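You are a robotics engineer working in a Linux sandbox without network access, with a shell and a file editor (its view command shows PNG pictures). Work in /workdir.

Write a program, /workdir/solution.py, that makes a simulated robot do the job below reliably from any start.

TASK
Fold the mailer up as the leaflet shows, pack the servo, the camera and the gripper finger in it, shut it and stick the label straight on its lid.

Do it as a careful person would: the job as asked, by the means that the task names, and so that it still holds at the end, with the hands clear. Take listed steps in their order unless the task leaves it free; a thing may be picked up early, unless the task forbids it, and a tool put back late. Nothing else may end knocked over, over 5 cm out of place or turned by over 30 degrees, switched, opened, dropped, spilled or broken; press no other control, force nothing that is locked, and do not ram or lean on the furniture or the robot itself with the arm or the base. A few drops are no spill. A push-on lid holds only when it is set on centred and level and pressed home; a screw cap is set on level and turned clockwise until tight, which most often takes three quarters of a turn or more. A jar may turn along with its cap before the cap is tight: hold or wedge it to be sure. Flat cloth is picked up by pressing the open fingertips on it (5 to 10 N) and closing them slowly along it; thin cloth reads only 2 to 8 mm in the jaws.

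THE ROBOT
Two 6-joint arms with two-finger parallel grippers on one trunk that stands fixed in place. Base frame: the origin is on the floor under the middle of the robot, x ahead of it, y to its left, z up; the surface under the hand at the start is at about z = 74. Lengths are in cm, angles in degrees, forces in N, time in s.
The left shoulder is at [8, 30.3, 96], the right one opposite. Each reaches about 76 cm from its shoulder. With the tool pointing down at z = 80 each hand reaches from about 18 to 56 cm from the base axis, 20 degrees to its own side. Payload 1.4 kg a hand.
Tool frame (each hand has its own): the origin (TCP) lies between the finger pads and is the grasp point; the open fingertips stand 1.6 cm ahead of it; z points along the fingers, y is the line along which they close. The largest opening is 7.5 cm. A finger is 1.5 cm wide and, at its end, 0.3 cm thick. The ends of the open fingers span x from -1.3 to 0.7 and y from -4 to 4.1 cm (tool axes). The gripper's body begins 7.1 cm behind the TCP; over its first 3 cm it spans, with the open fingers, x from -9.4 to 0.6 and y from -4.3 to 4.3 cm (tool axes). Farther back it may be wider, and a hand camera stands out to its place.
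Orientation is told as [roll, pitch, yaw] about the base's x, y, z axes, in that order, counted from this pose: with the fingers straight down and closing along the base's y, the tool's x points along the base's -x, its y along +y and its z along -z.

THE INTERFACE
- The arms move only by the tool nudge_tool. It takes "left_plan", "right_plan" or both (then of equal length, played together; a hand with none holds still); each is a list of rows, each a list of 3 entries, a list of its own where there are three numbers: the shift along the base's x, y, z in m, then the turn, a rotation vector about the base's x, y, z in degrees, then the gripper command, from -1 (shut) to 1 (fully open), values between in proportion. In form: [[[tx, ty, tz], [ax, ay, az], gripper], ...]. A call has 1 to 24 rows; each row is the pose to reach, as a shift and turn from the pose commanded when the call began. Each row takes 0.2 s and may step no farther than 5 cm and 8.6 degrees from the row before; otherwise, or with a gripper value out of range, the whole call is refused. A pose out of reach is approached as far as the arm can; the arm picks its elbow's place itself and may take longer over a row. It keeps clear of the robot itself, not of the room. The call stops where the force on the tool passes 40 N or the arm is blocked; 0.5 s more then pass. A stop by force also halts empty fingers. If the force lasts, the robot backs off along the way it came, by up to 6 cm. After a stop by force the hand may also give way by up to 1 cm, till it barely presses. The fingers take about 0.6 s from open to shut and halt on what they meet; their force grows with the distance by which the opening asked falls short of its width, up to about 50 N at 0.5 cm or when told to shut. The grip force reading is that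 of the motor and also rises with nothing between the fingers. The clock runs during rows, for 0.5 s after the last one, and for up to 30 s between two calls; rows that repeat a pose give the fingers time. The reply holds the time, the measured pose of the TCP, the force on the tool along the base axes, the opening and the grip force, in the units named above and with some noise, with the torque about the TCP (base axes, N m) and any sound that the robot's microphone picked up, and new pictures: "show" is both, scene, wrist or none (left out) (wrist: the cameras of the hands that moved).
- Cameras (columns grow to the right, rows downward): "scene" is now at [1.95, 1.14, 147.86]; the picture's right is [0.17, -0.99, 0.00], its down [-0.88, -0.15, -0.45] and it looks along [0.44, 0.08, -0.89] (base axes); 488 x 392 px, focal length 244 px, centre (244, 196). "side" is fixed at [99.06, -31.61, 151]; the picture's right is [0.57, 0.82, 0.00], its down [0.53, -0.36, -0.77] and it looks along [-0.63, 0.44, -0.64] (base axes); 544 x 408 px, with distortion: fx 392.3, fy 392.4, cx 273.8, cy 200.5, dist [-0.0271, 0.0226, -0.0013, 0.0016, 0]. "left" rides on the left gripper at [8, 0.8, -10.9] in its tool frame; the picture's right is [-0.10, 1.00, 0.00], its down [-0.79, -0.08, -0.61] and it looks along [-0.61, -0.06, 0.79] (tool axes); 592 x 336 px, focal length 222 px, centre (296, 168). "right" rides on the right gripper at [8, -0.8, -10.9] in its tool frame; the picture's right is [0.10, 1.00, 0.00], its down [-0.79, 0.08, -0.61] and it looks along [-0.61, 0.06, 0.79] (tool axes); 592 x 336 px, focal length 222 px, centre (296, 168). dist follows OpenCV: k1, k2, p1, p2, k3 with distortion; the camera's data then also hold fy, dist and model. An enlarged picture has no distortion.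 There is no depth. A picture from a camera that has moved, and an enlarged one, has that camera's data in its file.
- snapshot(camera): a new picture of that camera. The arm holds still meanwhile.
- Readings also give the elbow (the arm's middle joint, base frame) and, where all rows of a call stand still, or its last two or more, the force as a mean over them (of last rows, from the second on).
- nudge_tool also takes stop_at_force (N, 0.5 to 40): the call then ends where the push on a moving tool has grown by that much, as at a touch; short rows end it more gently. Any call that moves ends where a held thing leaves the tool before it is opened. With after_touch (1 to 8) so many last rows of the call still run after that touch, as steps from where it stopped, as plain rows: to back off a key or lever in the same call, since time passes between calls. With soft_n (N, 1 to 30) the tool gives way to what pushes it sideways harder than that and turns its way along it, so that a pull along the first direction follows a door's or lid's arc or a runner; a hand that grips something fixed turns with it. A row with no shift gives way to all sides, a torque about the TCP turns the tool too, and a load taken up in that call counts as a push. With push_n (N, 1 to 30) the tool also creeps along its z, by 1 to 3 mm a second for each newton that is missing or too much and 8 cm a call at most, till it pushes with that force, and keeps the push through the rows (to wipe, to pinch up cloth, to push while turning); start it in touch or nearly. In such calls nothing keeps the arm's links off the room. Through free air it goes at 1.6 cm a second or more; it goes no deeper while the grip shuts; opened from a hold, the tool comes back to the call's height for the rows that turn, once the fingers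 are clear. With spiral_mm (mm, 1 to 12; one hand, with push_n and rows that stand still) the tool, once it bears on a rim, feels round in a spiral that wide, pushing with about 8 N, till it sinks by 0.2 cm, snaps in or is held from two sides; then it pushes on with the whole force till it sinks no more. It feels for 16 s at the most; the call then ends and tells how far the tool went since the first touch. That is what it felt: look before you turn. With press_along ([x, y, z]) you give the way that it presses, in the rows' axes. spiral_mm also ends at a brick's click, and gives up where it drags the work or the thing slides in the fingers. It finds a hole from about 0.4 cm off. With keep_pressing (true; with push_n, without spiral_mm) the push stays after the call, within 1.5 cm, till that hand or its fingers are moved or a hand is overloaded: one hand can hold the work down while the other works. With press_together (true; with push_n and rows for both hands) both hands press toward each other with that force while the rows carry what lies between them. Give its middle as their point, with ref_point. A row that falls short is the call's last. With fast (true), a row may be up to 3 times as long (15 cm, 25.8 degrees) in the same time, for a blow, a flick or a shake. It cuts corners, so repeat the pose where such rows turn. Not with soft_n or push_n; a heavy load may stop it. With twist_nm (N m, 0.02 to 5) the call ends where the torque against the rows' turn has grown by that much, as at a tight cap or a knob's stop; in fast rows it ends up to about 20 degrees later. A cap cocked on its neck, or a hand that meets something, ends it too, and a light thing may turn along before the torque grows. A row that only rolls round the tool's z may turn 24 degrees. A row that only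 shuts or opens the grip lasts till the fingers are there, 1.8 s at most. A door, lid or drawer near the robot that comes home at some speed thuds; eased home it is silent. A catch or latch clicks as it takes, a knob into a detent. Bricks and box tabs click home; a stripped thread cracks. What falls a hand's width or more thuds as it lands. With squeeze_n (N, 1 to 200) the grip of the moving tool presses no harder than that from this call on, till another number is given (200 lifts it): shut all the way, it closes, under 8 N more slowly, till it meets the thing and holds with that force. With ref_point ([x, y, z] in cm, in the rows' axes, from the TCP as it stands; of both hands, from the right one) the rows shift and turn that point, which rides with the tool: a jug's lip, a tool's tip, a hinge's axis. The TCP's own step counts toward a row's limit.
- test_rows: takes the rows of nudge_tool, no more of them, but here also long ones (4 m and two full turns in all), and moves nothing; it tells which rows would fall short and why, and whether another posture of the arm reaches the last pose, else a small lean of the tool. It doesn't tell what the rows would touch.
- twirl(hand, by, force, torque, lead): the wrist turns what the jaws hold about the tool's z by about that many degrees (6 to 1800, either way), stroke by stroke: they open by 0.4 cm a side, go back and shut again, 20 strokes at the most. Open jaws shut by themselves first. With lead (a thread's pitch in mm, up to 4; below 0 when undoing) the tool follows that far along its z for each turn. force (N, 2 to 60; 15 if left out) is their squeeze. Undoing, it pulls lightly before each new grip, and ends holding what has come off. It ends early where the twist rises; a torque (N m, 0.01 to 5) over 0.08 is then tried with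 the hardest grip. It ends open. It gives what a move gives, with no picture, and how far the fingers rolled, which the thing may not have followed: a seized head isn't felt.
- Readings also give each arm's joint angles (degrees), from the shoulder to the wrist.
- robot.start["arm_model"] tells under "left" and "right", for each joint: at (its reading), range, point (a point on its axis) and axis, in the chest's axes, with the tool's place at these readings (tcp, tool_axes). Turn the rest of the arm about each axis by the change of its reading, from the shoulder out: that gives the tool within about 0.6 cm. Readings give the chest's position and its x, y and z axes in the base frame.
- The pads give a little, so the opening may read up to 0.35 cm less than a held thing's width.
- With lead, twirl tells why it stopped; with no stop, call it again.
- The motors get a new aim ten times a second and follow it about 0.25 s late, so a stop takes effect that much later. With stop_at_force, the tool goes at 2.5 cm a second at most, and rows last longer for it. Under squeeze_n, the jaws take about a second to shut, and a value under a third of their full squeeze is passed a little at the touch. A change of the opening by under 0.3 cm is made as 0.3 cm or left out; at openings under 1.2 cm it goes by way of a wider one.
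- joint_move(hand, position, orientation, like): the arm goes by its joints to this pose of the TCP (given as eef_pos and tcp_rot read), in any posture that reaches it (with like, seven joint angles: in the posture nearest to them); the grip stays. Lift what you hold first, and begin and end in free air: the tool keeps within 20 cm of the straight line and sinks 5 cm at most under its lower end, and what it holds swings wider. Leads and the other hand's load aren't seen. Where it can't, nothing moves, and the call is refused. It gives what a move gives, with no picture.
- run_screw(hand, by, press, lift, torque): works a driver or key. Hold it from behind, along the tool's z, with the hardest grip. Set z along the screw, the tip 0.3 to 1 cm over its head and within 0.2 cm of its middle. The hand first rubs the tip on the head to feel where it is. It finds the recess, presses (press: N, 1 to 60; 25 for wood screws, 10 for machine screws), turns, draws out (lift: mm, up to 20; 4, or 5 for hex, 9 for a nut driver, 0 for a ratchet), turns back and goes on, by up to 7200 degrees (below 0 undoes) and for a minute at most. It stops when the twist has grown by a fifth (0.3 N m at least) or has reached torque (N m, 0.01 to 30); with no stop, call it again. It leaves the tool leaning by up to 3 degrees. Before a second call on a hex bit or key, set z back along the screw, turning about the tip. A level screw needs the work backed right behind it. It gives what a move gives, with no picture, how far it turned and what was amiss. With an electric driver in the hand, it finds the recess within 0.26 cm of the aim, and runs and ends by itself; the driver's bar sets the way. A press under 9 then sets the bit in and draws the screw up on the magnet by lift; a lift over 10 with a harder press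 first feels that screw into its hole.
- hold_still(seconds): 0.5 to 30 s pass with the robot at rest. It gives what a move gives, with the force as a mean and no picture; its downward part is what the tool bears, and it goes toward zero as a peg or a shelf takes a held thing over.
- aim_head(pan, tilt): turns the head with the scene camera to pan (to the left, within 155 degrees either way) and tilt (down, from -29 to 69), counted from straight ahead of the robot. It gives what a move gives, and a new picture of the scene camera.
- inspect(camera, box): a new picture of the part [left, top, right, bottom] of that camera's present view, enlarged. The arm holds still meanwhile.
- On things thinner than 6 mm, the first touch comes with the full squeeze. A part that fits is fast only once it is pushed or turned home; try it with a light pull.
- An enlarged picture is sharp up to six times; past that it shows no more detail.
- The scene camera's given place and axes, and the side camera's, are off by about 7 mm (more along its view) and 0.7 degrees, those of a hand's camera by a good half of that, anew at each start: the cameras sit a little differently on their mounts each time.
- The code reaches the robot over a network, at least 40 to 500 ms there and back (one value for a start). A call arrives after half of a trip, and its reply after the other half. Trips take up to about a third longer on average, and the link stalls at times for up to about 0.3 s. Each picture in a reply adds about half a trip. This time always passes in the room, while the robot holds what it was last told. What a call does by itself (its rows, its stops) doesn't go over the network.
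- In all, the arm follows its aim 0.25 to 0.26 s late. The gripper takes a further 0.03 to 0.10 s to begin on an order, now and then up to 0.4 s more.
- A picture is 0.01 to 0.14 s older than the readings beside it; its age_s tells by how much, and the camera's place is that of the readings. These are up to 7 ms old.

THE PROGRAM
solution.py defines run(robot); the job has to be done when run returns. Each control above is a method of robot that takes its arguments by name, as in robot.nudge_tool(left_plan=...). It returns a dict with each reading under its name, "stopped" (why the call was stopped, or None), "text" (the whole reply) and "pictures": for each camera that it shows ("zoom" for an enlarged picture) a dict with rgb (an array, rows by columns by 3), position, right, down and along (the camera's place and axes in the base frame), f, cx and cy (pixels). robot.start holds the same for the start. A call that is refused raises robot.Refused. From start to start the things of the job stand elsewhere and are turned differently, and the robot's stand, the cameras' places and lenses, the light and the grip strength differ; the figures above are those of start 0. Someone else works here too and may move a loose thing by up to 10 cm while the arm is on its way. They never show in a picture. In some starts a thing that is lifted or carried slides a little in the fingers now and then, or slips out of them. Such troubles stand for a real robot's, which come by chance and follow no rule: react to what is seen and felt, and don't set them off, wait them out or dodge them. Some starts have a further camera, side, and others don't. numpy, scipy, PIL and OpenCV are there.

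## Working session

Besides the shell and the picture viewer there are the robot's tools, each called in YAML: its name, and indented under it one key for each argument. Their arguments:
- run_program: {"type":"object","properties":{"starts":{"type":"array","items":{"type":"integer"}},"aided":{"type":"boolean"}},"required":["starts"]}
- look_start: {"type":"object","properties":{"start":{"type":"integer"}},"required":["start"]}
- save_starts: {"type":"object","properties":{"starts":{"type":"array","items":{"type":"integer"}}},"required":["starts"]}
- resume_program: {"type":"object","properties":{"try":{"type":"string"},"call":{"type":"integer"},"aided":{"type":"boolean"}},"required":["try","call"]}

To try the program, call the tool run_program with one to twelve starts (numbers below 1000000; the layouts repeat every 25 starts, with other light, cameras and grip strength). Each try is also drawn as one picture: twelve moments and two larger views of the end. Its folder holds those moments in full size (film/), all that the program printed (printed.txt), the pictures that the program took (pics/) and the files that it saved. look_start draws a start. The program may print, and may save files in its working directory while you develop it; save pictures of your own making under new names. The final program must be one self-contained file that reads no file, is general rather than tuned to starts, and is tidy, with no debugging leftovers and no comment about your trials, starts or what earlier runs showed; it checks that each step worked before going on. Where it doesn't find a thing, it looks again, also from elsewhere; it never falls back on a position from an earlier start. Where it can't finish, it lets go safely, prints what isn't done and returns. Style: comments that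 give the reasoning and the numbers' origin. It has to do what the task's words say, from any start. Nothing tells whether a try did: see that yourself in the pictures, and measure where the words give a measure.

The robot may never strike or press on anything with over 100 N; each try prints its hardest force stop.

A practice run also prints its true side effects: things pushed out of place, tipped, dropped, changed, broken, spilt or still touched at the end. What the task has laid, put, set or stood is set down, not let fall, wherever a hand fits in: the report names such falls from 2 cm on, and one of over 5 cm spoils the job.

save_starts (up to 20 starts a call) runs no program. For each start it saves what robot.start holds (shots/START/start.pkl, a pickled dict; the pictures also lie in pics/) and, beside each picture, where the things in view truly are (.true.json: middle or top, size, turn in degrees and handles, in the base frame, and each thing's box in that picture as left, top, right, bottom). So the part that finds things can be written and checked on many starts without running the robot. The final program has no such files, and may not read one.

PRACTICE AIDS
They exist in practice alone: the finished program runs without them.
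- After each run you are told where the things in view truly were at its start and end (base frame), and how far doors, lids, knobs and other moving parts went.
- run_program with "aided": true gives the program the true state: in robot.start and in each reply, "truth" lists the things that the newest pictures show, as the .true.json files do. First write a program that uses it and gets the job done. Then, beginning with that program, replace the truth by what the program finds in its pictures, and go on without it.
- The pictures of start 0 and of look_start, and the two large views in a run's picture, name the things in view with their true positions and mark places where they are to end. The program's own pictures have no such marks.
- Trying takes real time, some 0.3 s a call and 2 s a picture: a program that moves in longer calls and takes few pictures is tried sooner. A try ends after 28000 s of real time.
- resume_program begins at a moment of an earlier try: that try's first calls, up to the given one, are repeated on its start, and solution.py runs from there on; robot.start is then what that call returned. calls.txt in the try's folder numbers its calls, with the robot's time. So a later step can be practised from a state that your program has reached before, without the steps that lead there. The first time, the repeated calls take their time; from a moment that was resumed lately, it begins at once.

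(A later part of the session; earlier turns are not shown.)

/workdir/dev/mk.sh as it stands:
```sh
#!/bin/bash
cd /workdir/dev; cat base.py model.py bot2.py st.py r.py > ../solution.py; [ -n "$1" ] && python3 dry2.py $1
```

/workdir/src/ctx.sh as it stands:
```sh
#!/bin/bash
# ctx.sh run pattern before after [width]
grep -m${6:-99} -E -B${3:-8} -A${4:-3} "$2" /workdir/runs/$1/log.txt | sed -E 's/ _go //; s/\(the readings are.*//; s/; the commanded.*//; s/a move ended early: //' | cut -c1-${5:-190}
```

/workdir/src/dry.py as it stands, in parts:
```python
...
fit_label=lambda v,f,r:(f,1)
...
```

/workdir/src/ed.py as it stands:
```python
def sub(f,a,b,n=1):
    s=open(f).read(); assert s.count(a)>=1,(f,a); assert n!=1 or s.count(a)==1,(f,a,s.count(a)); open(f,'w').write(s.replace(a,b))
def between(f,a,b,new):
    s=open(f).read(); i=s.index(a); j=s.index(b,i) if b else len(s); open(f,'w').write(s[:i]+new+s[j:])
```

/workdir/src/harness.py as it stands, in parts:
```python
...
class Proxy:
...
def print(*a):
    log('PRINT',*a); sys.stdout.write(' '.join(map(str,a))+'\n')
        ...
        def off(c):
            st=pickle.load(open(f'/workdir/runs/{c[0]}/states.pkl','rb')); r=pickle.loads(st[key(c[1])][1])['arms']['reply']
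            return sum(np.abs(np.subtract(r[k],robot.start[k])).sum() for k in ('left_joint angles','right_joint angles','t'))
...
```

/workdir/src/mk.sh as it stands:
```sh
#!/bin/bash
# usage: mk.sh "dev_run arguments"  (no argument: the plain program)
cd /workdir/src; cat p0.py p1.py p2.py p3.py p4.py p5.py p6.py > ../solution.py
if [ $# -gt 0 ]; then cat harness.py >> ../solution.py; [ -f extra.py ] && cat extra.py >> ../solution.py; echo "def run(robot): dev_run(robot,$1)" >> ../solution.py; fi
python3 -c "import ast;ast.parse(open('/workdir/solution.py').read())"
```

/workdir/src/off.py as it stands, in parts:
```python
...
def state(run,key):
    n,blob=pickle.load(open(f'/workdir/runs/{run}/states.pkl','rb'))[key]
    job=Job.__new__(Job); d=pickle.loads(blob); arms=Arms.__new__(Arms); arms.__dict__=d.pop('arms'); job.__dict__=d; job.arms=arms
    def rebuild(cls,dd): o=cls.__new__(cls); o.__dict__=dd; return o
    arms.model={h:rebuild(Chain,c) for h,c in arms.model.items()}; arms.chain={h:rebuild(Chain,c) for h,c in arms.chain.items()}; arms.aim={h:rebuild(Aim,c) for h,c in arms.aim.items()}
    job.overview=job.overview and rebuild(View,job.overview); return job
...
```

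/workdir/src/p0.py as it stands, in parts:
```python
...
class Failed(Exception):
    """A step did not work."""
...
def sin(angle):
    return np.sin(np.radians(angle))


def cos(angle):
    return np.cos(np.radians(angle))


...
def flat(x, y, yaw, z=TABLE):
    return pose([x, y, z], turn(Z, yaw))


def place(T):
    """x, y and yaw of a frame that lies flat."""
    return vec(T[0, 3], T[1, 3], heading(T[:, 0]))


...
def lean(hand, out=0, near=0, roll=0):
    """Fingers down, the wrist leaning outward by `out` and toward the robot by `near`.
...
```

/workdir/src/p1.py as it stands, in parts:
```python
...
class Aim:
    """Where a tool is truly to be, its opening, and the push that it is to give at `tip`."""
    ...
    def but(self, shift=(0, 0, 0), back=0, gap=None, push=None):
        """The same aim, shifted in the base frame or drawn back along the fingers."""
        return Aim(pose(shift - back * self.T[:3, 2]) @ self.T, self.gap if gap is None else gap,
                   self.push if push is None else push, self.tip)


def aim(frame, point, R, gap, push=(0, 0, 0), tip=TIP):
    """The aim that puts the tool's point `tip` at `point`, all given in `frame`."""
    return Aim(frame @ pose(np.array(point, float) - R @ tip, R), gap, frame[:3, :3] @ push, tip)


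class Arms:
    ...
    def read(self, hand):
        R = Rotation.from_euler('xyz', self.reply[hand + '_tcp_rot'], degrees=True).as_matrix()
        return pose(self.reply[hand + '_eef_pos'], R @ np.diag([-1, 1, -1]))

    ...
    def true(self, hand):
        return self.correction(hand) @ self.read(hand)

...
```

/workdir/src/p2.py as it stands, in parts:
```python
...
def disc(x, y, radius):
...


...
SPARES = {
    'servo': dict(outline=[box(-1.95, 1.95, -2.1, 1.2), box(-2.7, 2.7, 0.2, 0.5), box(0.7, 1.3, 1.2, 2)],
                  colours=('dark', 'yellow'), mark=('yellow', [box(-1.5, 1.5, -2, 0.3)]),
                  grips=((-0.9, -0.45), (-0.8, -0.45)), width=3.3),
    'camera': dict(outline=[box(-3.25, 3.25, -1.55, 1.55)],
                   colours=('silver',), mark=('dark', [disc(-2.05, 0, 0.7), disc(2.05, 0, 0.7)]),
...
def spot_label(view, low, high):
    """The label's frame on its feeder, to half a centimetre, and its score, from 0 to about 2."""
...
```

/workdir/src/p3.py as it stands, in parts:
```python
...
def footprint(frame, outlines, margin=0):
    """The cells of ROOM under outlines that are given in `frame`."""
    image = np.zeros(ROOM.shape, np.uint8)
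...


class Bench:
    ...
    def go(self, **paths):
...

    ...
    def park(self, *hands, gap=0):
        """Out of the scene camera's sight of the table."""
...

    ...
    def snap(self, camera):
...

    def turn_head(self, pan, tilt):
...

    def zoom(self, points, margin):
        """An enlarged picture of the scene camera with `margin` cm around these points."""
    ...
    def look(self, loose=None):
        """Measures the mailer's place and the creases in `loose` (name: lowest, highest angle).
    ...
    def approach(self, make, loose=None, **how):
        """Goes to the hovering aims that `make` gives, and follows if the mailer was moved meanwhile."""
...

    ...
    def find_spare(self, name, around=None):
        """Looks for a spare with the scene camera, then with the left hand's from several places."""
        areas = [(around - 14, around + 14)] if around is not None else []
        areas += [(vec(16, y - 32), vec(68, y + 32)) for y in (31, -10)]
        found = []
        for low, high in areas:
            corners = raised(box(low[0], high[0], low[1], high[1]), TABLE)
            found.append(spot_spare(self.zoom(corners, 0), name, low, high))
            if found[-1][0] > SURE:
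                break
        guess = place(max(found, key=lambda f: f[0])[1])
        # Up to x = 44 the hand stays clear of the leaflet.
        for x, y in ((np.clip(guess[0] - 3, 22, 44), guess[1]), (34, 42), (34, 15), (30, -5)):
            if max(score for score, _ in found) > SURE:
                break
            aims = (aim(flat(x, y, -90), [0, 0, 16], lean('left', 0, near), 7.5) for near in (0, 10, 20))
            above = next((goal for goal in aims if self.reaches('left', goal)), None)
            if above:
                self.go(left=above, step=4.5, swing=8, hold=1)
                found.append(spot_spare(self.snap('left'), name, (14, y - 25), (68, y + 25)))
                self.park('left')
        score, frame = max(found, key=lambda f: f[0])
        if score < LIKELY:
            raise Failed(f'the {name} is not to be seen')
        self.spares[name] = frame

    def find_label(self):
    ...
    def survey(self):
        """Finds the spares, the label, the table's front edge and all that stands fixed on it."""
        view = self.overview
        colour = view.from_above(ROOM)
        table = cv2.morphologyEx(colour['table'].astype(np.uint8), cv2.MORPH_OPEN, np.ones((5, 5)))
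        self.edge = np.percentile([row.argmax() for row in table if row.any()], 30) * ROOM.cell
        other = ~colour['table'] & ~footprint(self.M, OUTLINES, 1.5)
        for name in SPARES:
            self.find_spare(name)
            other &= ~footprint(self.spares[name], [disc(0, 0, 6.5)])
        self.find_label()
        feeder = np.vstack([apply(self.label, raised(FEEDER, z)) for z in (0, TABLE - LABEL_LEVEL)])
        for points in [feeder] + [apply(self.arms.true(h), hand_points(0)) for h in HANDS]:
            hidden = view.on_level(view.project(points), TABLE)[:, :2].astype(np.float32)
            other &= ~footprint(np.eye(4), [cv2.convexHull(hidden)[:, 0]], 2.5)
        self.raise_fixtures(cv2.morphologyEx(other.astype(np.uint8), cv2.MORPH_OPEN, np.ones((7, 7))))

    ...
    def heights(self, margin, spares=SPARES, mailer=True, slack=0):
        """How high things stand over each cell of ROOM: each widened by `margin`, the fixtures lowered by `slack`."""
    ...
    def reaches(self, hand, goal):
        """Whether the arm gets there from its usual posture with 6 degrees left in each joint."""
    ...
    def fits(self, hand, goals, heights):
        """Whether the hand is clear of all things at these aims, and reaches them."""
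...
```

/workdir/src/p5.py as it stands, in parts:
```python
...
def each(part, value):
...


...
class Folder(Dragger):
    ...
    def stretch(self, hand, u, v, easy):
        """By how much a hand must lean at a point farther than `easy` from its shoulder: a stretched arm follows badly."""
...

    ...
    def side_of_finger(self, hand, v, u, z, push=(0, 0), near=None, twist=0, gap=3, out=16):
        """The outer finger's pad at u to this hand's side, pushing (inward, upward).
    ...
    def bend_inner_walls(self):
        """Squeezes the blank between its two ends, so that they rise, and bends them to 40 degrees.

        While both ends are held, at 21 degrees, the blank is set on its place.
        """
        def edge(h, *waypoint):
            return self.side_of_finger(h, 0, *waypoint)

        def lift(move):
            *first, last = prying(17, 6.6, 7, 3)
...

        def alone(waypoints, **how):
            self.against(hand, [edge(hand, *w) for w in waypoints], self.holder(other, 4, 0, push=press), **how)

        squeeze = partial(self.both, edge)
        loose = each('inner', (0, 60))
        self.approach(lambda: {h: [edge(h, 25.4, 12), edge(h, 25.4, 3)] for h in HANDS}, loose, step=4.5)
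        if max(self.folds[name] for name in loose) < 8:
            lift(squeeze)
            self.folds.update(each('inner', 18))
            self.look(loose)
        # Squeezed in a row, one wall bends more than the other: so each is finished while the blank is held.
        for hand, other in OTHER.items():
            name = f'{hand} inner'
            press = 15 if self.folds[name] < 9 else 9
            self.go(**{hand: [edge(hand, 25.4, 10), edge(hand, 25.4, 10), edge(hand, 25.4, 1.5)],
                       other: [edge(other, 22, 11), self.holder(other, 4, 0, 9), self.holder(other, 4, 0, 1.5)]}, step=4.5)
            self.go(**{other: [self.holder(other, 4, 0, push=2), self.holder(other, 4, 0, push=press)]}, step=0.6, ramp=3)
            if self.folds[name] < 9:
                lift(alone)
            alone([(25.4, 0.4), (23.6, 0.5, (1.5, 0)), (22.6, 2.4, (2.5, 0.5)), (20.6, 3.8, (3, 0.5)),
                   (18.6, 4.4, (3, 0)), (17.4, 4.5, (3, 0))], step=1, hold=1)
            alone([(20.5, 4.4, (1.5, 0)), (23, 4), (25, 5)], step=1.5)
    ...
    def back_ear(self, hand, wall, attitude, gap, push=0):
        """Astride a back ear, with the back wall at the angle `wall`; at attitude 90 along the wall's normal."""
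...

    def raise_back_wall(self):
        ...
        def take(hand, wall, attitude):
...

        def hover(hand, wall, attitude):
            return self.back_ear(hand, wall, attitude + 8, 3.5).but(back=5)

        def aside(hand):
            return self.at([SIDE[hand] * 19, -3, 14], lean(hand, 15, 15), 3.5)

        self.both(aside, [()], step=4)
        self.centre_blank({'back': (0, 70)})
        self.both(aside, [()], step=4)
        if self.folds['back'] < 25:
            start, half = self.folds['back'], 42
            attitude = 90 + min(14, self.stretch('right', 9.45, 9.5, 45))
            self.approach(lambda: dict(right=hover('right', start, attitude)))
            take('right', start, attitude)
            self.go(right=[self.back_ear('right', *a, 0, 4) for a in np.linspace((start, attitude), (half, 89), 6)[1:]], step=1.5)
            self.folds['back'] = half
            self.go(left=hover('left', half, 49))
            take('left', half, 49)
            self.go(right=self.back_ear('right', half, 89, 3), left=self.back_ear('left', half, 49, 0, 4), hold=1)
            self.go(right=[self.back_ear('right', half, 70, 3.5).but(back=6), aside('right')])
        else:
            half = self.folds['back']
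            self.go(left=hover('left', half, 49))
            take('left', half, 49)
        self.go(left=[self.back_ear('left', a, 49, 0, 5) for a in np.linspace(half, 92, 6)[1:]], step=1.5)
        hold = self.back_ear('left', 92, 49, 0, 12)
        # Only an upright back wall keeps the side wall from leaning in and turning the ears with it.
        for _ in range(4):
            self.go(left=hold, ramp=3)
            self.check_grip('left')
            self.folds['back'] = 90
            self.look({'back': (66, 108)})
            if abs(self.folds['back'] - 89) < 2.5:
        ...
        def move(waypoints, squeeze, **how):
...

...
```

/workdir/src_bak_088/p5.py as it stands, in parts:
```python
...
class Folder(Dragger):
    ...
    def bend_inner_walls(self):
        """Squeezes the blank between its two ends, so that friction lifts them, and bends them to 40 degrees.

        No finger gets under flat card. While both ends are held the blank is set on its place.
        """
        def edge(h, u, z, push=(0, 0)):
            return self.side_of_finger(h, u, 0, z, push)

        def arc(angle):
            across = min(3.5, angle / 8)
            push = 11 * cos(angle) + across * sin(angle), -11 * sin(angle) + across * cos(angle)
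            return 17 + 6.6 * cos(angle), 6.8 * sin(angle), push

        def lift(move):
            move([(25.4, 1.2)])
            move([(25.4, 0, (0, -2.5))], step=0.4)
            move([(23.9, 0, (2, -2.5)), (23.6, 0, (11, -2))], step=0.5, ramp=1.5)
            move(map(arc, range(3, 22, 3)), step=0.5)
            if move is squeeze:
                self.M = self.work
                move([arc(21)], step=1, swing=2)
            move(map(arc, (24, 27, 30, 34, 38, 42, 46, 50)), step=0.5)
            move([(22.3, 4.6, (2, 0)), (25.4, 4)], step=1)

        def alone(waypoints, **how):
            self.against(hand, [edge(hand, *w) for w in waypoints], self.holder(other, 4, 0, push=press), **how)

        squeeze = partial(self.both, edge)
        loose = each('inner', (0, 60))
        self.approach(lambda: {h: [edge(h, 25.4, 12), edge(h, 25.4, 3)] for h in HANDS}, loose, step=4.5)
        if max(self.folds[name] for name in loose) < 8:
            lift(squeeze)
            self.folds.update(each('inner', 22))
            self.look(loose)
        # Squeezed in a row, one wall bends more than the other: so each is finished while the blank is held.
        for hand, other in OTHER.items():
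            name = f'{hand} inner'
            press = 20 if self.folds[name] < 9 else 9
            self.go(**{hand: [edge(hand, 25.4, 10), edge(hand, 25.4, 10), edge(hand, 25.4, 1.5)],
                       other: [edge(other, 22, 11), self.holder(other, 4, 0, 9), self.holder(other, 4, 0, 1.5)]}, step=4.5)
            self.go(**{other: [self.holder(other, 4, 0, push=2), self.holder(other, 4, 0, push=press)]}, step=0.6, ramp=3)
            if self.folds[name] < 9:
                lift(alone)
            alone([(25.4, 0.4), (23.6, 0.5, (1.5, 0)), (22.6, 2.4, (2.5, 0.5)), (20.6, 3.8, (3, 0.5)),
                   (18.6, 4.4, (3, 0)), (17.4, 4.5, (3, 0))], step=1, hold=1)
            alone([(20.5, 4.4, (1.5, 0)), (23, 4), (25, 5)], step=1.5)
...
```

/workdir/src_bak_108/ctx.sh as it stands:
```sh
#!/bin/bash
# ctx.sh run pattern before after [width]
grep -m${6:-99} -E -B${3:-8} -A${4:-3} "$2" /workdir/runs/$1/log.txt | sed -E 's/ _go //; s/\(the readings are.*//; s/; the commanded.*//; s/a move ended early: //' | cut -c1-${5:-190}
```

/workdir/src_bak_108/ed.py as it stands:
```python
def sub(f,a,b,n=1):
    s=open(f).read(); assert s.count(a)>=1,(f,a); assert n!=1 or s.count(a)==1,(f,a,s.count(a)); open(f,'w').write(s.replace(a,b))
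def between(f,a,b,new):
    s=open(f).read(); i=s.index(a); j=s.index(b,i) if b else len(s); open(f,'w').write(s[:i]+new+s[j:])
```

```bash
cd /workdir/src; python3 - <<'EOF'
from ed import *
between('p5.py','''        """Squeezes the blank between its two ends, so that they rise''','''        def alone(waypoints''','''        """Squeezes the blank between its two ends, so that friction lifts them, and bends them to 40 degrees.

        The hard squeeze also keeps the crease beside theirs straight. While both ends are held,
        at 21 degrees, the blank is set on its place.
        """
        def edge(h, *waypoint):
            return self.side_of_finger(h, 0, *waypoint, gap=2, out=8)

        def arc(angle):
            across = min(3.5, angle / 8)
            push = 11 * cos(angle) + across * sin(angle), -11 * sin(angle) + across * cos(angle)
            return 17 + 6.6 * cos(angle), 6.8 * sin(angle), push

        def lift(move):
            move([(25.4, 1.2)])
            move([(25.4, 0, (0, -2.5))], step=0.4)
            move([(23.9, 0, (2, -2.5)), (23.6, 0, (11, -2))], step=0.5, ramp=1.5)
            move(map(arc, range(3, 22, 3)), step=0.5)
            if move is squeeze:
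                self.M = self.work
                move([arc(21)], step=1, swing=2)
            move(map(arc, (24, 27, 30, 34, 38, 42, 46, 50)), step=0.5)
            move([(22.3, 4.6, (2, 0)), (25.4, 4)], step=1)

''')
sub('p5.py',"self.folds.update(each('inner', 18))","self.folds.update(each('inner', 22))")
sub('p5.py',"press = 15 if self.folds[name] < 9 else 9","press = 20 if self.folds[name] < 9 else 9")
between('p5.py',"        if self.folds['back'] < 25:\n","        self.go(left=[self.back_ear('left', a, 49, 0, 5)","""        helped = self.folds['back'] < 25
        if helped:
            # Leaning by more than 41 degrees, the right hand's camera would meet the front wall.
            start, attitude = self.folds['back'], 89 + min(12, self.stretch('right', 9.45, 9.5, 45))
            half = 41 + 90 - attitude
            self.approach(lambda: dict(right=hover('right', start, attitude)))
            take('right', start, attitude)
            self.go(right=[self.back_ear('right', a, attitude, 0, 4) for a in np.linspace(start, half, 6)[1:]], step=1.5)
            self.folds['back'] = half
            self.look({'back': (12, 60)})
        half = self.folds['back']
        self.go(left=hover('left', half, 49))
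        take('left', half, 49)
        if helped:
            self.go(right=Aim(self.arms.true('right'), 3), left=self.back_ear('left', half, 49, 0, 4), hold=1)
            self.go(right=[self.back_ear('right', half, 70, 3.5).but(back=6), aside('right')])
""")
EOF
grep -n "def side_of_finger" -A12 p5.py | head -14; for r in 180 183 190 191 192 193 194 197 177; do ./ctx.sh 108_start$r "=== 9,0" 0 24 200 1 | grep -E "B=|LOOK.*B" | sed -E 's/e\[[^]]*\] F\[[^]]*\] g[0-9.]+//g' | cut -c1-100 | tr '\n' '|' | sed -E 's/ +/ /g; s/LOOK \[[^]]*\] err \[[^]]*\]//g'; echo; done
```

```text
78:    def side_of_finger(self, hand, v, u, z, push=(0, 0), near=None, twist=0, gap=3, out=16):
79-        """The outer finger's pad at u to this hand's side, pushing (inward, upward).
80-
81-        The lean outward keeps the other finger off the card. With a twist, the pad's nearer corner leads.
82-        """
83-        s = SIDE[hand]
84-        near = self.stretch(hand, 14, v, 42) if near is None else near
85-        R = turn(Z, -s * twist) @ lean(hand, out, near)
86-        return self.at([s * u, v, z + 0.6 * abs(sin(near))], R, gap, [-s * push[0], 0, push[1]],
87-                       vec(0, s * np.sign(R[0, 1]) * gap / 2, 1.6))
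88-
89-    def bend_inner_walls(self):
90-        """Squeezes the blank between its two ends, so that friction lifts them, and bends them to 40 degrees.
169  n 279 {'B': 0}|175 r[9.8,6.2,5.1] MAI(37.7,8.7,0.1,-91) B=30 |181 l[-9.5,2.6,4.8] MAI(39.3,8.4,0.1,-91) B=82 |183  n 217 {'B': 81}|184 l[-10.1,1.4,4.4] B=89 |185  n 195 {'B': 89}|
196  n 292 {'B': 0}|202 r[9.7,6.3,5.4] B=39 |208 l[-9.1,2.5,5.8] a[4,-1,0] MAI(38.3,-4.3,0.2,-91) B=90 |210  n 205 {'B': 89}|
200  n 259 {'B': 0}|206 r[9.6,6.5,5.5] B=38 |212 l[-9.7,2.1,4.0] B=88 |214  n 184 {'B': 88}|
168  n 273 {'B': 0}|174 r[9.5,6.3,5.3] B=40 |180 l[-9.6,1.9,3.9] B=89 |182  n 198 {'B': 89}|
211  n 288 {'B': 0}|217 r[9.8,6.5,5.8] B=40 |223 l[-9.8,2.0,3.7] B=89 |225  n 214 {'B': 89}|
181  n 292 {'B': 0}|187 r[9.6,6.7,5.5] B=35 |193 l[-9.8,2.0,3.9] F=76 B=85 |195  n 214 {'B': 84}|196 l[-9.6,1.7,3.7] B=88 |197  n 193 {'B': 88}|
181  n 290 {'B': 0}|187 r[9.8,6.4,5.2] MAI(38.8,4.7,0.1,-90) B=35 |193 l[-9.3,2.2,4.4] MAI(39.3,4.6,0.1,-91) B=85 |195  n 215 {'B': 85}|196 l[-10,1.8,3.9] B=91 |197  n 215 {'B': 90}|
212  n 301 {'B': 0}|218 r[9.8,6.2,5.0] MAI(37.2,8.9,0.1,-91) B=29 |224 l[-9.4,2.8,5.0] MAI(38.9,8.6,0.2,-91) B=81 |226  n 215 {'B': 81}|227 l[-9.9,1.8,4.4] B=90 |228  n 223 {'B': 90}|
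199  n 233 {'B': 0}|205 r[9.5,6.3,5.3] MAI(39.0,2.3,0.1,-90) B=32 |211 l[-9.3,2.6,4.9] MAI(40.2,1.8,0.2,-91) B=84 |213  n 181 {'B': 84}|214 l[-9.7,1.5,4.1] B=91 |215  n 172 {'B': 90}|
```

```bash
cd /workdir/src; ./mk.sh "tries=3"; (cd /tmp; python3 -c "
import sys; sys.path.insert(0,'/workdir'); import solution"); timeout 560 python3 dry.py "[22,11]" -q 2>&1 | tail -20 | cut -c1-200; cat > /tmp/t.py <<'EOF'
exec(open('/workdir/src/off.py').read())
job=state('108_start198',(1,0))
for x,y in ((22,10.5),(34,42),(34,15),(30,-5),(35,57),(29,47),(44,45),(44,15),(22,25),(22,45)):
    print(x,y,[int(job.reaches("left",aim(flat(x,y,-90),[0,0,16],lean('left',0,near),0))) for near in (0,10,20)])
EOF
python3 /tmp/t.py
```

```text
   take servo (180, 20)
   aside servo [ 52.9  26.8 112. ] -> [ 55.5  34.  180. ]
   stroke [44.3  1.7 39. ] -> [ 41.7   0.2 -28.1]
   stroke [ 41.7   0.2 -28.1] -> [ 41.5   9.  -90. ]
   take servo (180, 29, -0.1)
   take camera (0, 22, -1.2)
   take gripper finger (0, 20, -1.6)
   ok 317 548 work [ 41.5   9.  -90. ]
#### layout 11
   take servo (180, 20)
   aside servo [ 38.5  22.  145. ] -> [ 41.  30. 180.]
   take camera (0, 20)
   aside camera [47.9 11.9 33. ] -> [49. 34.  0.]
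   stroke [ 33.   -9.2 -96. ] -> [ 40.  -4. -90.]
   take servo (180, 29, -0.1)
   take camera (0, 22, -1.2)
   take gripper finger (0, -27)
   aside gripper finger [ 20.4  11.2 -14. ] -> [33. 28.  0.]
   take gripper finger (0, 15, -2)
   ok 326 552 work [ 40.  -4. -90.]
22 10.5 [1, 1, 1]
34 42 [1, 1, 1]
34 15 [1, 1, 1]
30 -5 [1, 1, 1]
35 57 [1, 1, 1]
29 47 [1, 1, 1]
44 45 [1, 1, 1]
44 15 [1, 1, 1]
22 25 [1, 1, 1]
22 45 [1, 1, 1]
```

```bash
cd /workdir/src; python3 - <<'EOF'
from ed import *
sub('p3.py',"""            aims = (aim(flat(x, y, -90), [0, 0, 16], lean('left', 0, near), 7.5) for near in (0, 10, 20))
            above = next((goal for goal in aims if self.reaches('left', goal)), None)
            if above:
""","""            above = aim(flat(x, y, -90), [0, 0, 16], lean('left'), 7.5)
            if self.fits('left', [above], self.heights(2, ())):
""")
sub('p3.py',"""        for name in SPARES:
            self.find_spare(name)
            other &= ~footprint(self.spares[name], [disc(0, 0, 6.5)])
        self.find_label()
""","""        self.find_label()
        for name in SPARES:
            self.find_spare(name)
            other &= ~footprint(self.spares[name], [disc(0, 0, 6.5)])
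""")
EOF
./mk.sh "tries=3"; (cd /tmp; python3 -c "
import sys; sys.path.insert(0,'/workdir'); import solution"); timeout 560 python3 dry.py "[23]" -q 2>&1 | tail -20 | cut -c1-200; grep -n "def find_label" -A11 p3.py
```

```text
#### layout 23
   stroke [ 42.8  10.3 -99. ] -> [ 40.   8. -90.]
   take servo (180, -5)
   aside servo [ 25.9  39.  161. ] -> [ 33.  38. 180.]
   take servo (180, 29, -0.1)
   take camera (0, 22, -1.2)
   take gripper finger (0, 20, -1.6)
   ok 303 522 work [ 40.   8. -90.]
179:    def find_label(self):
180-        for attempt in range(3):
181-            score, frame = spot_label(self.snap('scene'), (15, -70), (80, 20))
182-            if score > 1.3:
183-                self.label, share = fit_label(self.zoom(frame[:3, 3], 10), frame, 0.003)
184-                if share > 0.5:
185-                    return
186-            self.park('right')
187-            self.turn_head(-12 * (attempt + 1), 62)
188-        raise Failed('the label is not to be seen')
189-
190-    def survey(self):
```

```bash
cd /workdir/src; python3 - <<'EOF'
from ed import *
between('p3.py',"    def find_label(self):","    def survey(self):",'''    def find_label(self):
        """Looks for the label on its feeder, and then again with the head turned toward it."""
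        for pan in (0, -15, -30):
            if pan:
                self.park('right')
                self.turn_head(pan, 62)
            score, frame = spot_label(self.snap('scene'), (15, -70), (80, 20))
            frame, share = fit_label(self.zoom(frame[:3, 3], 10), frame, 0.003)
            if pan:
                self.turn_head(0, 62)
            if score > 1.3 and share > 0.5:
                self.label = frame
                return
        raise Failed('the label is not to be seen')

''')
EOF
./mk.sh "tries=3"; (cd /tmp; python3 -c "
import sys; sys.path.insert(0,'/workdir'); import solution"); timeout 560 python3 dry.py "[5]" -q 2>&1 | tail -3 | cut -c1-200; rm -rf /workdir/src_bak_108; cp -r /workdir/src /workdir/src_bak_109
```

```text
   take camera (0, 22, -1.2)
   take gripper finger (0, 20, -1.6)
   ok 302 519 work [ 40.   9. -90.]
```

run_program:
  starts: [175,191,192,186,183,190,197,177,180,193,194,198]
  aided: true

```text
start 175: the program ran to its end; ended at 849 s after 416 calls; force stops 1, the hardest at 41 N; side effects: none; picture: runs/109_start175/film.png
truly, at the start (base frame, cm): mailer middle [29.7, 6.8, 74.1], turned -85.0 degrees; servo middle [48.8, 37.9, 74.9], turned -69.0 degrees; mailer inside top [30.1, 6.8, 74.3], turned -85.0 degrees; camera middle [38.9, 36.8, 74.9], turned -149.0 degrees; gripper finger middle [41.4, 46.7, 74.9], turned -156.0 degrees; label middle [41.7, -27.7, 81.5], turned -99.0 degrees; mailer right outer wall middle [30.8, -6.4, 74.1], turned to 0.0 degrees (shut 90.0, open 0.0); mailer right front ear middle [21.4, -6.3, 74.1], turned to 0.0 degrees (shut 90.0, open 0.0); mailer right wall top middle [31.2, -10.1, 74.1], turned to 0.0 degrees (shut 90.0, open 0.0); mailer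 front wall middle [20.2, 5.9, 74.1], turned to 0.0 degrees (shut 90.0, open 0.0); mailer right inner wall middle [31.5, -13.8, 74.1], turned to 0.0 degrees (shut 90.0, open 0.0); mailer right back ear middle [40.1, -4.6, 74.1], turned to 0.0 degrees (shut 90.0, open 0.0); mailer back wall middle [39.2, 7.6, 74.1], turned to -0.0 degrees (shut 90.0, open 0.0); mailer left front ear middle [19.2, 18.1, 74.1], turned to 0.0 degrees (shut 90.0, open 0.0); mailer left outer wall middle [28.5, 20.0, 74.1], turned to 0.0 degrees (shut 90.0, open 0.0); mailer right lid wing middle [49.6, -2.7, 74.1], turned to 0.0 degrees (shut 90.0, open 0.0)
truly, at the end (base frame, cm): mailer middle [42.8, 2.1, 74.1], turned -79.0 degrees; servo middle [40.7, 7.0, 75.2], turned 10.0 degrees; mailer inside top [43.2, 2.2, 74.3], turned -79.0 degrees; camera middle [42.5, 1.7, 75.2], turned -169.0 degrees; gripper finger middle [41.9, -3.0, 75.2], turned -170.0 degrees; label middle [41.7, -27.7, 81.5], turned -99.0 degrees; mailer left wall top middle [40.9, 11.5, 81.0], turned to 89.7 degrees (shut 90.0, open 0.0); mailer left lid wing middle [40.9, 10.7, 79.1], turned to 88.9 degrees (shut 90.0, open 0.0); mailer left front ear middle [37.6, 10.8, 77.4], turned to 89.5 degrees (shut 90.0, open 0.0); mailer left outer wall middle [40.9, 11.8, 77.6], turned to 89.6 degrees (shut 90.0, open 0.0); mailer right wall top middle [44.6, -7.2, 81.0], turned to 89.4 degrees (shut 90.0, open 0.0); mailer left inner wall middle [41.0, 11.1, 77.6], turned to 89.7 degrees (shut 90.0, open 0.0); label feeder middle [46.0, -28.4, 77.7], turned -99.0 degrees; mailer left back ear middle [44.2, 12.1, 77.4], turned to 89.5 degrees (shut 90.0, open 0.0); mailer right lid wing middle [44.3, -6.5, 79.1],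 turned to 88.9 degrees (shut 90.0, open 0.0); mailer right front ear middle [41.3, -7.9, 77.4], turned to 89.5 degrees (shut 90.0, open 0.0)
truly, parts that move: mailer right outer wall turns from 90 (shut) to 0 (open) degrees: 0 at the start, -0.1 to 90.4 on the way, 89.6 at the end; mailer right front ear turns from 90 (shut) to 0 (open) degrees: 0 at the start, -11.1 to 172 on the way, 89.5 at the end; mailer right wall top turns from 90 (shut) to 0 (open) degrees: 0 at the start, -2.2 to 91.3 on the way, 89.4 at the end; mailer front wall turns from 90 (shut) to 0 (open) degrees: 0 at the start, 0 to 140.4 on the way, 89.5 at the end; mailer right inner wall turns from 90 (shut) to 0 (open) degrees: 0 at the start, 0 to 118.9 on the way, 90 at the end; mailer right back ear turns from 90 (shut) to 0 (open) degrees: 0 at the start, 0 to 172 on the way, 89.6 at the end; mailer back wall turns from 90 (shut) to 0 (open) degrees: -0 at the start, -0 to 91.1 on the way, 90 at the end; mailer left front ear turns from 90 (shut) to 0 (open) degrees: 0 at the start, -11.1 to 172 on the way, 89.5 at the end
STOP Failed('the lid is not shut')

start 191: the program ran to its end; ended at 808 s after 426 calls; force stops 0; side effects: none; picture: runs/109_start191/film.png
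truly, at the start (base frame, cm): mailer middle [47.6, -10.9, 74.1], turned -113.0 degrees; servo middle [41.4, 41.1, 74.9], turned 12.0 degrees; mailer inside top [48.0, -11.0, 74.3], turned -113.0 degrees; camera middle [39.4, 15.8, 74.9], turned 131.0 degrees; gripper finger middle [53.7, 34.1, 74.9], turned -50.0 degrees; label middle [56.3, -36.9, 81.5], turned -120.0 degrees; mailer left front ear middle [43.6, 4.0, 74.1], turned to -0.0 degrees (shut 90.0, open 0.0); mailer right inner wall middle [39.7, -30.0, 74.1], turned to 0.0 degrees (shut 90.0, open 0.0); mailer right wall top middle [41.1, -26.6, 74.1], turned to 0.0 degrees (shut 90.0, open 0.0); mailer front wall middle [38.8, -7.2, 74.1], turned to 0.0 degrees (shut 90.0, open 0.0); mailer left wall top middle [54.1, 4.8, 74.1], turned to 0.0 degrees (shut 90.0, open 0.0); mailer left inner wall middle [55.6, 8.2, 74.1], turned to 0.0 degrees (shut 90.0, open 0.0); mailer right outer wall middle [42.6, -23.1, 74.1], turned to 0.0 degrees (shut 90.0, open 0.0); mailer left outer wall middle [52.7, 1.4, 74.1], turned to 0.0 degrees (shut 90.0, open 0.0); mailer right front ear middle [34.2, -18.6, 74.1], turned to -0.0 degrees (shut 90.0, open 0.0); mailer right back ear middle [51.6, -25.8, 74.1], turned to 0.0 degrees (shut 90.0, open 0.0)
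truly, at the end (base frame, cm): mailer middle [43.6, -0.2, 74.1], turned -78.0 degrees; servo middle [41.1, 4.4, 75.2], turned 11.0 degrees; mailer inside top [44.0, -0.1, 74.3], turned -78.0 degrees; camera middle [43.1, -0.8, 75.2], turned -168.0 degrees; gripper finger middle [44.4, -5.4, 75.2], turned 10.0 degrees; label middle [44.4, -2.7, 80.9], turned -77.0 degrees; mailer left wall top middle [41.6, 9.1, 81.0], turned to 88.8 degrees (shut 90.0, open 0.0); mailer left front ear middle [38.3, 8.4, 77.5], turned to 89.5 degrees (shut 90.0, open 0.0); mailer right front ear middle [42.2, -10.2, 77.5], turned to 89.5 degrees (shut 90.0, open 0.0); mailer right wall top middle [45.5, -9.5, 81.0], turned to 89.3 degrees (shut 90.0, open 0.0); mailer left outer wall middle [41.6, 9.4, 77.6], turned to 89.6 degrees (shut 90.0, open 0.0); mailer left inner wall middle [41.7, 8.8, 77.6], turned to 91.6 degrees (shut 90.0, open 0.0); mailer left lid wing middle [41.8, 8.4, 78.2], turned to 88.1 degrees (shut 90.0, open 0.0); mailer left back ear middle [44.9, 9.8, 77.4], turned to 89.6 degrees (shut 90.0, open 0.0); mailer right outer wall middle [45.6, -9.8, 77.6], turned to 89.6 degrees (shut 90.0, open 0.0); label feeder middle [60.0, -39.0, 77.7], turned -120.0 degrees
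truly, parts that move: mailer left front ear turns from 90 (shut) to 0 (open) degrees: -0 at the start, -9.6 to 172 on the way, 89.5 at the end; mailer right inner wall turns from 90 (shut) to 0 (open) degrees: 0 at the start, -0.1 to 120.6 on the way, 90.2 at the end; mailer right wall top turns from 90 (shut) to 0 (open) degrees: 0 at the start, -2.4 to 91.7 on the way, 89.3 at the end; mailer front wall turns from 90 (shut) to 0 (open) degrees: 0 at the start, 0 to 139.7 on the way, 89.2 at the end; mailer left wall top turns from 90 (shut) to 0 (open) degrees: 0 at the start, -2.1 to 91.5 on the way, 88.8 at the end; mailer left inner wall turns from 90 (shut) to 0 (open) degrees: 0 at the start, 0 to 140.7 on the way, 91.6 at the end; mailer right outer wall turns from 90 (shut) to 0 (open) degrees: 0 at the start, -0.1 to 90.4 on the way, 89.6 at the end; mailer left outer wall turns from 90 (shut) to 0 (open) degrees: 0 at the start, -0.1 to 90.4 on the way, 89.6 at the end

start 192: the program ran to its end; ended at 1139 s after 650 calls; force stops 0; side effects: none; picture: runs/109_start192/film.png
truly, at the start (base frame, cm): mailer middle [52.0, -23.9, 74.1], turned 22.0 degrees; servo middle [28.2, 13.5, 74.9], turned -163.0 degrees; mailer inside top [51.8, -23.6, 74.3], turned 22.0 degrees; camera middle [45.5, 13.7, 74.9], turned 113.0 degrees; gripper finger middle [40.7, 31.3, 74.9], turned 42.0 degrees; label middle [43.3, -46.0, 81.5], turned -120.0 degrees; mailer left back ear middle [37.1, -19.7, 74.1], turned to 0.0 degrees (shut 90.0, open 0.0); mailer left wall top middle [36.2, -30.2, 74.1], turned to 0.0 degrees (shut 90.0, open 0.0); mailer left outer wall middle [39.7, -28.8, 74.1], turned to 0.0 degrees (shut 90.0, open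 0.0); mailer left inner wall middle [32.8, -31.6, 74.1], turned to 0.0 degrees (shut 90.0, open 0.0); mailer left lid wing middle [34.5, -10.4, 74.1], turned to 0.0 degrees (shut 90.0, open 0.0); mailer tuck flap middle [41.6, 2.1, 74.1], turned to -0.0 degrees (shut 90.0, open 0.0); mailer back wall middle [48.4, -15.1, 74.1], turned to -0.0 degrees (shut 90.0, open 0.0); mailer lid middle [45.0, -6.3, 74.1], turned to -0.0 degrees (shut 90.0, open 0.0); mailer left front ear middle [44.1, -37.2, 74.1], turned to -0.0 degrees (shut 90.0, open 0.0); mailer front wall middle [55.5, -32.8, 74.1], turned to 0.0 degrees (shut 90.0, open 0.0)
truly, at the end (base frame, cm): mailer middle [42.5, -0.3, 74.1], turned -83.0 degrees; servo middle [40.6, 4.0, 75.2], turned -175.0 degrees; mailer inside top [42.9, -0.2, 74.3], turned -83.0 degrees; camera middle [42.2, -1.1, 75.2], turned -174.0 degrees; gripper finger middle [43.9, -5.6, 75.2], turned 4.0 degrees; label middle [43.5, -2.8, 80.9], turned -83.0 degrees; label feeder middle [47.0, -48.2, 77.7], turned -120.0 degrees; light switch rocker middle [55.0, 48.4, 119.3], turned to 7.0 degrees (shut -7.0, open 7.0); mailer left wall top middle [41.3, 9.2, 81.0], turned to 88.3 degrees (shut 90.0, open 0.0); mailer right wall top middle [43.7, -9.7, 81.0], turned to 89.5 degrees (shut 90.0, open 0.0); mailer right front ear middle [40.3, -10.1, 77.5], turned to 89.5 degrees (shut 90.0, open 0.0); mailer left front ear middle [37.9, 8.7, 77.5], turned to 89.5 degrees (shut 90.0, open 0.0); mailer left outer wall middle [41.3, 9.5, 77.6], turned to 89.6 degrees (shut 90.0, open 0.0); mailer left inner wall middle [41.4, 8.8, 77.6], turned to 91.6 degrees (shut 90.0, open 0.0); mailer left lid wing middle [41.5, 8.4, 78.2],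 turned to 88.6 degrees (shut 90.0, open 0.0); mailer right outer wall middle [43.7, -10.0, 77.6], turned to 89.6 degrees (shut 90.0, open 0.0)
truly, parts that move: mailer left back ear turns from 90 (shut) to 0 (open) degrees: 0 at the start, -0.1 to 172 on the way, 89.6 at the end; mailer left wall top turns from 90 (shut) to 0 (open) degrees: 0 at the start, -1.5 to 90.6 on the way, 88.3 at the end; mailer left outer wall turns from 90 (shut) to 0 (open) degrees: 0 at the start, -0.2 to 90.4 on the way, 89.6 at the end; mailer left inner wall turns from 90 (shut) to 0 (open) degrees: 0 at the start, -0.1 to 138.9 on the way, 91.6 at the end; mailer left lid wing turns from 90 (shut) to 0 (open) degrees: 0 at the start, 0 to 94.9 on the way, 88.6 at the end; mailer tuck flap turns from 90 (shut) to 0 (open) degrees: -0 at the start, -0.5 to 125.2 on the way, 88.5 at the end; mailer back wall turns from 90 (shut) to 0 (open) degrees: -0 at the start, -0.1 to 92.2 on the way, 91.1 at the end; mailer lid turns from 90 (shut) to 0 (open) degrees: -0 at the start, -1.6 to 91.1 on the way, 91.1 at the end
Trouble with the right wall: the right wall's tabs did not click home.
Trouble with the right wall: the right wall's tabs did not click home.
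Trouble with the right wall: the right wall's tabs did not click home.
Trouble with the right wall: the right hand is held up.

start 186: the program ran to its end; ended at 951 s after 579 calls; force stops 0; side effects: none; picture: runs/109_start186/film.png
truly, at the start (base frame, cm): mailer middle [33.0, -9.2, 74.1], turned -96.0 degrees; servo middle [38.5, 22.0, 74.9], turned 145.0 degrees; mailer inside top [33.4, -9.2, 74.3], turned -96.0 degrees; camera middle [47.9, 11.9, 74.9], turned 33.0 degrees; gripper finger middle [20.4, 11.2, 74.9], turned -14.0 degrees; label middle [37.0, -49.2, 81.5], turned -83.0 degrees; mailer left wall top middle [34.8, 7.7, 74.1], turned to 0.0 degrees (shut 90.0, open 0.0); mailer right outer wall middle [31.7, -22.4, 74.1], turned to 0.0 degrees (shut 90.0, open 0.0); mailer left inner wall middle [35.1, 11.4, 74.1], turned to 0.0 degrees (shut 90.0, open 0.0); mailer left outer wall middle [34.4, 4.0, 74.1], turned to 0.0 degrees (shut 90.0, open 0.0); mailer right wall top middle [31.3, -26.1, 74.1], turned to 0.0 degrees (shut 90.0, open 0.0); mailer right back ear middle [41.2, -22.3, 74.1], turned to 0.0 degrees (shut 90.0, open 0.0); mailer left front ear middle [24.9, 4.0, 74.1], turned to -0.0 degrees (shut 90.0, open 0.0); mailer right inner wall middle [30.9, -29.7, 74.1], turned to 0.0 degrees (shut 90.0, open 0.0); mailer right front ear middle [22.4, -20.4, 74.1], turned to -0.0 degrees (shut 90.0, open 0.0); mailer left back ear middle [43.7, 2.0, 74.1], turned to 0.0 degrees (shut 90.0, open 0.0)
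truly, at the end (base frame, cm): mailer middle [43.4, -0.7, 74.1], turned -83.0 degrees; servo middle [41.7, 3.3, 75.2], turned -173.0 degrees; mailer inside top [43.8, -0.7, 74.3], turned -83.0 degrees; camera middle [43.1, -1.4, 75.2], turned 6.0 degrees; gripper finger middle [44.2, -6.1, 75.2], turned 6.0 degrees; label middle [39.4, -49.8, 81.6], turned -87.0 degrees; label feeder middle [41.2, -48.7, 77.7], turned -83.0 degrees; light switch rocker middle [55.0, 48.4, 119.3], turned to 7.0 degrees (shut -7.0, open 7.0); mailer right wall top middle [44.6, -10.2, 81.0], turned to 88.8 degrees (shut 90.0, open 0.0); mailer right front ear middle [41.2, -10.6, 77.5], turned to 89.5 degrees (shut 90.0, open 0.0); mailer left wall top middle [42.2, 8.7, 81.0], turned to 88.5 degrees (shut 90.0, open 0.0); mailer left front ear middle [38.8, 8.3, 77.5], turned to 89.5 degrees (shut 90.0, open 0.0); mailer right outer wall middle [44.6, -10.5, 77.6], turned to 89.6 degrees (shut 90.0, open 0.0); mailer left outer wall middle [42.2, 9.0, 77.6], turned to 89.6 degrees (shut 90.0, open 0.0); mailer right lid wing middle [44.5, -9.4, 78.2], turned to 88.4 degrees (shut 90.0, open 0.0); mailer right inner wall middle [44.5, -9.8, 77.6], turned to 91.2 degrees (shut 90.0, open 0.0)
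truly, parts that move: mailer left wall top turns from 90 (shut) to 0 (open) degrees: 0 at the start, -1.9 to 90.6 on the way, 88.5 at the end; mailer right outer wall turns from 90 (shut) to 0 (open) degrees: 0 at the start, -0.2 to 90.4 on the way, 89.6 at the end; mailer left inner wall turns from 90 (shut) to 0 (open) degrees: 0 at the start, 0 to 140.1 on the way, 91.2 at the end; mailer left outer wall turns from 90 (shut) to 0 (open) degrees: 0 at the start, -0.1 to 90.4 on the way, 89.6 at the end; mailer right wall top turns from 90 (shut) to 0 (open) degrees: 0 at the start, -2 to 90.9 on the way, 88.8 at the end; mailer right back ear turns from 90 (shut) to 0 (open) degrees: 0 at the start, 0 to 172 on the way, 89.6 at the end; mailer left front ear turns from 90 (shut) to 0 (open) degrees: -0 at the start, -14.6 to 172 on the way, 89.5 at the end; mailer right inner wall turns from 90 (shut) to 0 (open) degrees: 0 at the start, 0 to 122.4 on the way, 91.2 at the end
STOP Failed('the label is not to be seen')

start 183: the program ran to its end; ended at 755 s after 399 calls; force stops 0; side effects: spares box left dust is still touched; picture: runs/109_start183/film.png
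truly, at the start (base frame, cm): mailer middle [34.5, -18.1, 74.1], turned -77.0 degrees; servo middle [39.2, 15.8, 74.9], turned 118.0 degrees; mailer inside top [34.9, -18.0, 74.3], turned -77.0 degrees; camera middle [44.5, 23.9, 74.9], turned -2.0 degrees; gripper finger middle [52.7, 11.8, 74.9], turned 35.0 degrees; label middle [54.9, -36.8, 81.5], turned -113.0 degrees; mailer right outer wall middle [37.4, -31.0, 74.1], turned to 0.0 degrees (shut 90.0, open 0.0); mailer back wall middle [43.9, -16.0, 74.1], turned to -0.0 degrees (shut 90.0, open 0.0); mailer right back ear middle [46.4, -28.0, 74.1], turned to 0.0 degrees (shut 90.0, open 0.0); mailer right wall top middle [38.3, -34.6, 74.1], turned to 0.0 degrees (shut 90.0, open 0.0); mailer front wall middle [25.2, -20.2, 74.1], turned to 0.0 degrees (shut 90.0, open 0.0); mailer right front ear middle [28.0, -32.1, 74.1], turned to -0.0 degrees (shut 90.0, open 0.0); mailer left inner wall middle [30.0, 2.1, 74.1], turned to 0.0 degrees (shut 90.0, open 0.0); mailer right inner wall middle [39.1, -38.2, 74.1], turned to 0.0 degrees (shut 90.0, open 0.0); mailer left wall top middle [30.8, -1.5, 74.1], turned to 0.0 degrees (shut 90.0, open 0.0); mailer left outer wall middle [31.6, -5.1, 74.1], turned to 0.0 degrees (shut 90.0, open 0.0)
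truly, at the end (base frame, cm): mailer middle [42.6, -2.4, 74.1], turned -62.0 degrees; servo middle [39.3, 1.4, 75.2], turned -156.0 degrees; mailer inside top [43.0, -2.2, 74.3], turned -62.0 degrees; camera middle [43.3, -2.9, 75.2], turned 26.0 degrees; gripper finger middle [45.2, -7.0, 75.2], turned 27.0 degrees; label middle [54.9, -36.8, 81.5], turned -113.0 degrees; mailer left wall top middle [38.2, 6.0, 81.0], turned to 88.1 degrees (shut 90.0, open 0.0); mailer left back ear middle [41.1, 7.6, 77.4], turned to 89.6 degrees (shut 90.0, open 0.0); mailer left lid wing middle [39.9, 6.9, 86.0], turned to 70.4 degrees (shut 90.0, open 0.0); mailer left outer wall middle [38.0, 6.3, 77.6], turned to 89.6 degrees (shut 90.0, open 0.0); mailer left inner wall middle [38.4, 5.6, 77.6], turned to 91.3 degrees (shut 90.0, open 0.0); mailer tuck flap middle [43.9, -1.8, 95.2], turned to 1.2 degrees (shut 90.0, open 0.0); mailer left front ear middle [35.2, 4.4, 77.4], turned to 89.5 degrees (shut 90.0, open 0.0); mailer right lid wing middle [49.1, -10.2, 86.0], turned to 62.8 degrees (shut 90.0, open 0.0); mailer lid middle [46.4, -0.4, 86.7], turned to 17.7 degrees (shut 90.0, open 0.0); mailer back wall middle [48.0, 0.4, 77.6], turned to 90.4 degrees (shut 90.0, open 0.0)
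truly, parts that move: mailer right outer wall turns from 90 (shut) to 0 (open) degrees: 0 at the start, -0.2 to 90.4 on the way, 89.6 at the end; mailer back wall turns from 90 (shut) to 0 (open) degrees: -0 at the start, -0.1 to 91.1 on the way, 90.4 at the end; mailer right back ear turns from 90 (shut) to 0 (open) degrees: 0 at the start, 0 to 172 on the way, 89.6 at the end; mailer right wall top turns from 90 (shut) to 0 (open) degrees: 0 at the start, -2.2 to 90.8 on the way, 89 at the end; mailer front wall turns from 90 (shut) to 0 (open) degrees: 0 at the start, 0 to 141.7 on the way, 89.5 at the end; mailer right front ear turns from 90 (shut) to 0 (open) degrees: -0 at the start, -13.9 to 172 on the way, 89.5 at the end; mailer left inner wall turns from 90 (shut) to 0 (open) degrees: 0 at the start, -0.1 to 134.4 on the way, 91.3 at the end; mailer right inner wall turns from 90 (shut) to 0 (open) degrees: 0 at the start, 0 to 120.9 on the way, 90.4 at the end
STOP Failed('the right hand has no card between its fingers')

start 190: the program ran to its end; ended at 781 s after 465 calls; force stops 0; side effects: none; picture: runs/109_start190/film.png
truly, at the start (base frame, cm): mailer middle [37.6, -10.2, 74.1], turned -112.0 degrees; servo middle [30.5, 35.8, 74.9], turned 7.0 degrees; mailer inside top [38.0, -10.3, 74.3], turned -112.0 degrees; camera middle [55.5, 6.6, 74.9], turned 122.0 degrees; gripper finger middle [49.5, 23.2, 74.9], turned 36.0 degrees; label middle [57.3, -42.2, 81.5], turned -78.0 degrees; mailer front wall middle [28.7, -6.7, 74.1], turned to 0.0 degrees (shut 90.0, open 0.0); mailer right front ear middle [24.3, -18.1, 74.1], turned to -0.0 degrees (shut 90.0, open 0.0); mailer right outer wall middle [32.7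, -22.5, 74.1], turned to 0.0 degrees (shut 90.0, open 0.0); mailer right wall top middle [31.3, -26.0, 74.1], turned to 0.0 degrees (shut 90.0, open 0.0); mailer right inner wall middle [30.0, -29.4, 74.1], turned to 0.0 degrees (shut 90.0, open 0.0); mailer back wall middle [46.5, -13.7, 74.1], turned to -0.0 degrees (shut 90.0, open 0.0); mailer right back ear middle [41.8, -25.1, 74.1], turned to 0.0 degrees (shut 90.0, open 0.0); mailer left front ear middle [33.3, 4.7, 74.1], turned to -0.0 degrees (shut 90.0, open 0.0); mailer left outer wall middle [42.5, 2.1, 74.1], turned to 0.0 degrees (shut 90.0, open 0.0); mailer left wall top middle [43.8, 5.6, 74.1], turned to 0.0 degrees (shut 90.0, open 0.0)
truly, at the end (base frame, cm): mailer middle [43.8, -0.1, 74.1], turned -77.0 degrees; servo middle [42.3, 4.6, 75.2], turned 11.0 degrees; mailer inside top [44.1, 0.0, 74.3], turned -77.0 degrees; camera middle [43.6, -0.9, 75.2], turned -170.0 degrees; gripper finger middle [45.1, -5.3, 75.2], turned 10.0 degrees; label middle [44.7, -2.4, 81.0], turned -76.0 degrees; mailer left wall top middle [41.7, 9.2, 81.0], turned to 88.8 degrees (shut 90.0, open 0.0); mailer left front ear middle [38.3, 8.5, 77.5], turned to 89.5 degrees (shut 90.0, open 0.0); mailer right front ear middle [42.5, -10.1, 77.5], turned to 89.5 degrees (shut 90.0, open 0.0); mailer right wall top middle [45.8, -9.3, 81.0], turned to 89.2 degrees (shut 90.0, open 0.0); mailer left outer wall middle [41.6, 9.6, 77.6], turned to 89.6 degrees (shut 90.0, open 0.0); mailer left inner wall middle [41.8, 8.9, 77.6], turned to 90.9 degrees (shut 90.0, open 0.0); mailer left lid wing middle [41.9, 8.5, 78.2], turned to 88.8 degrees (shut 90.0, open 0.0); light switch rocker middle [60.0, 53.4, 119.3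], turned to 7.0 degrees (shut -7.0, open 7.0); mailer left back ear middle [44.9, 10.0, 77.4], turned to 89.6 degrees (shut 90.0, open 0.0); mailer right outer wall middle [45.9, -9.7, 77.6], turned to 89.6 degrees (shut 90.0, open 0.0)
truly, parts that move: mailer front wall turns from 90 (shut) to 0 (open) degrees: 0 at the start, 0 to 142.2 on the way, 89.2 at the end; mailer right front ear turns from 90 (shut) to 0 (open) degrees: -0 at the start, -15 to 172 on the way, 89.5 at the end; mailer right outer wall turns from 90 (shut) to 0 (open) degrees: 0 at the start, -0.3 to 90.4 on the way, 89.6 at the end; mailer right wall top turns from 90 (shut) to 0 (open) degrees: 0 at the start, -2.1 to 91.3 on the way, 89.2 at the end; mailer right inner wall turns from 90 (shut) to 0 (open) degrees: 0 at the start, 0 to 119.4 on the way, 90.2 at the end; mailer back wall turns from 90 (shut) to 0 (open) degrees: -0 at the start, -0.1 to 91.1 on the way, 91.1 at the end; mailer right back ear turns from 90 (shut) to 0 (open) degrees: 0 at the start, 0 to 172 on the way, 89.6 at the end; mailer left front ear turns from 90 (shut) to 0 (open) degrees: -0 at the start, -15 to 172 on the way, 89.5 at the end
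Trouble with the right wall: the right hand is held up.

start 197: the program ran to its end; ended at 929 s after 521 calls; force stops 0; side effects: none; picture: runs/109_start197/film.png
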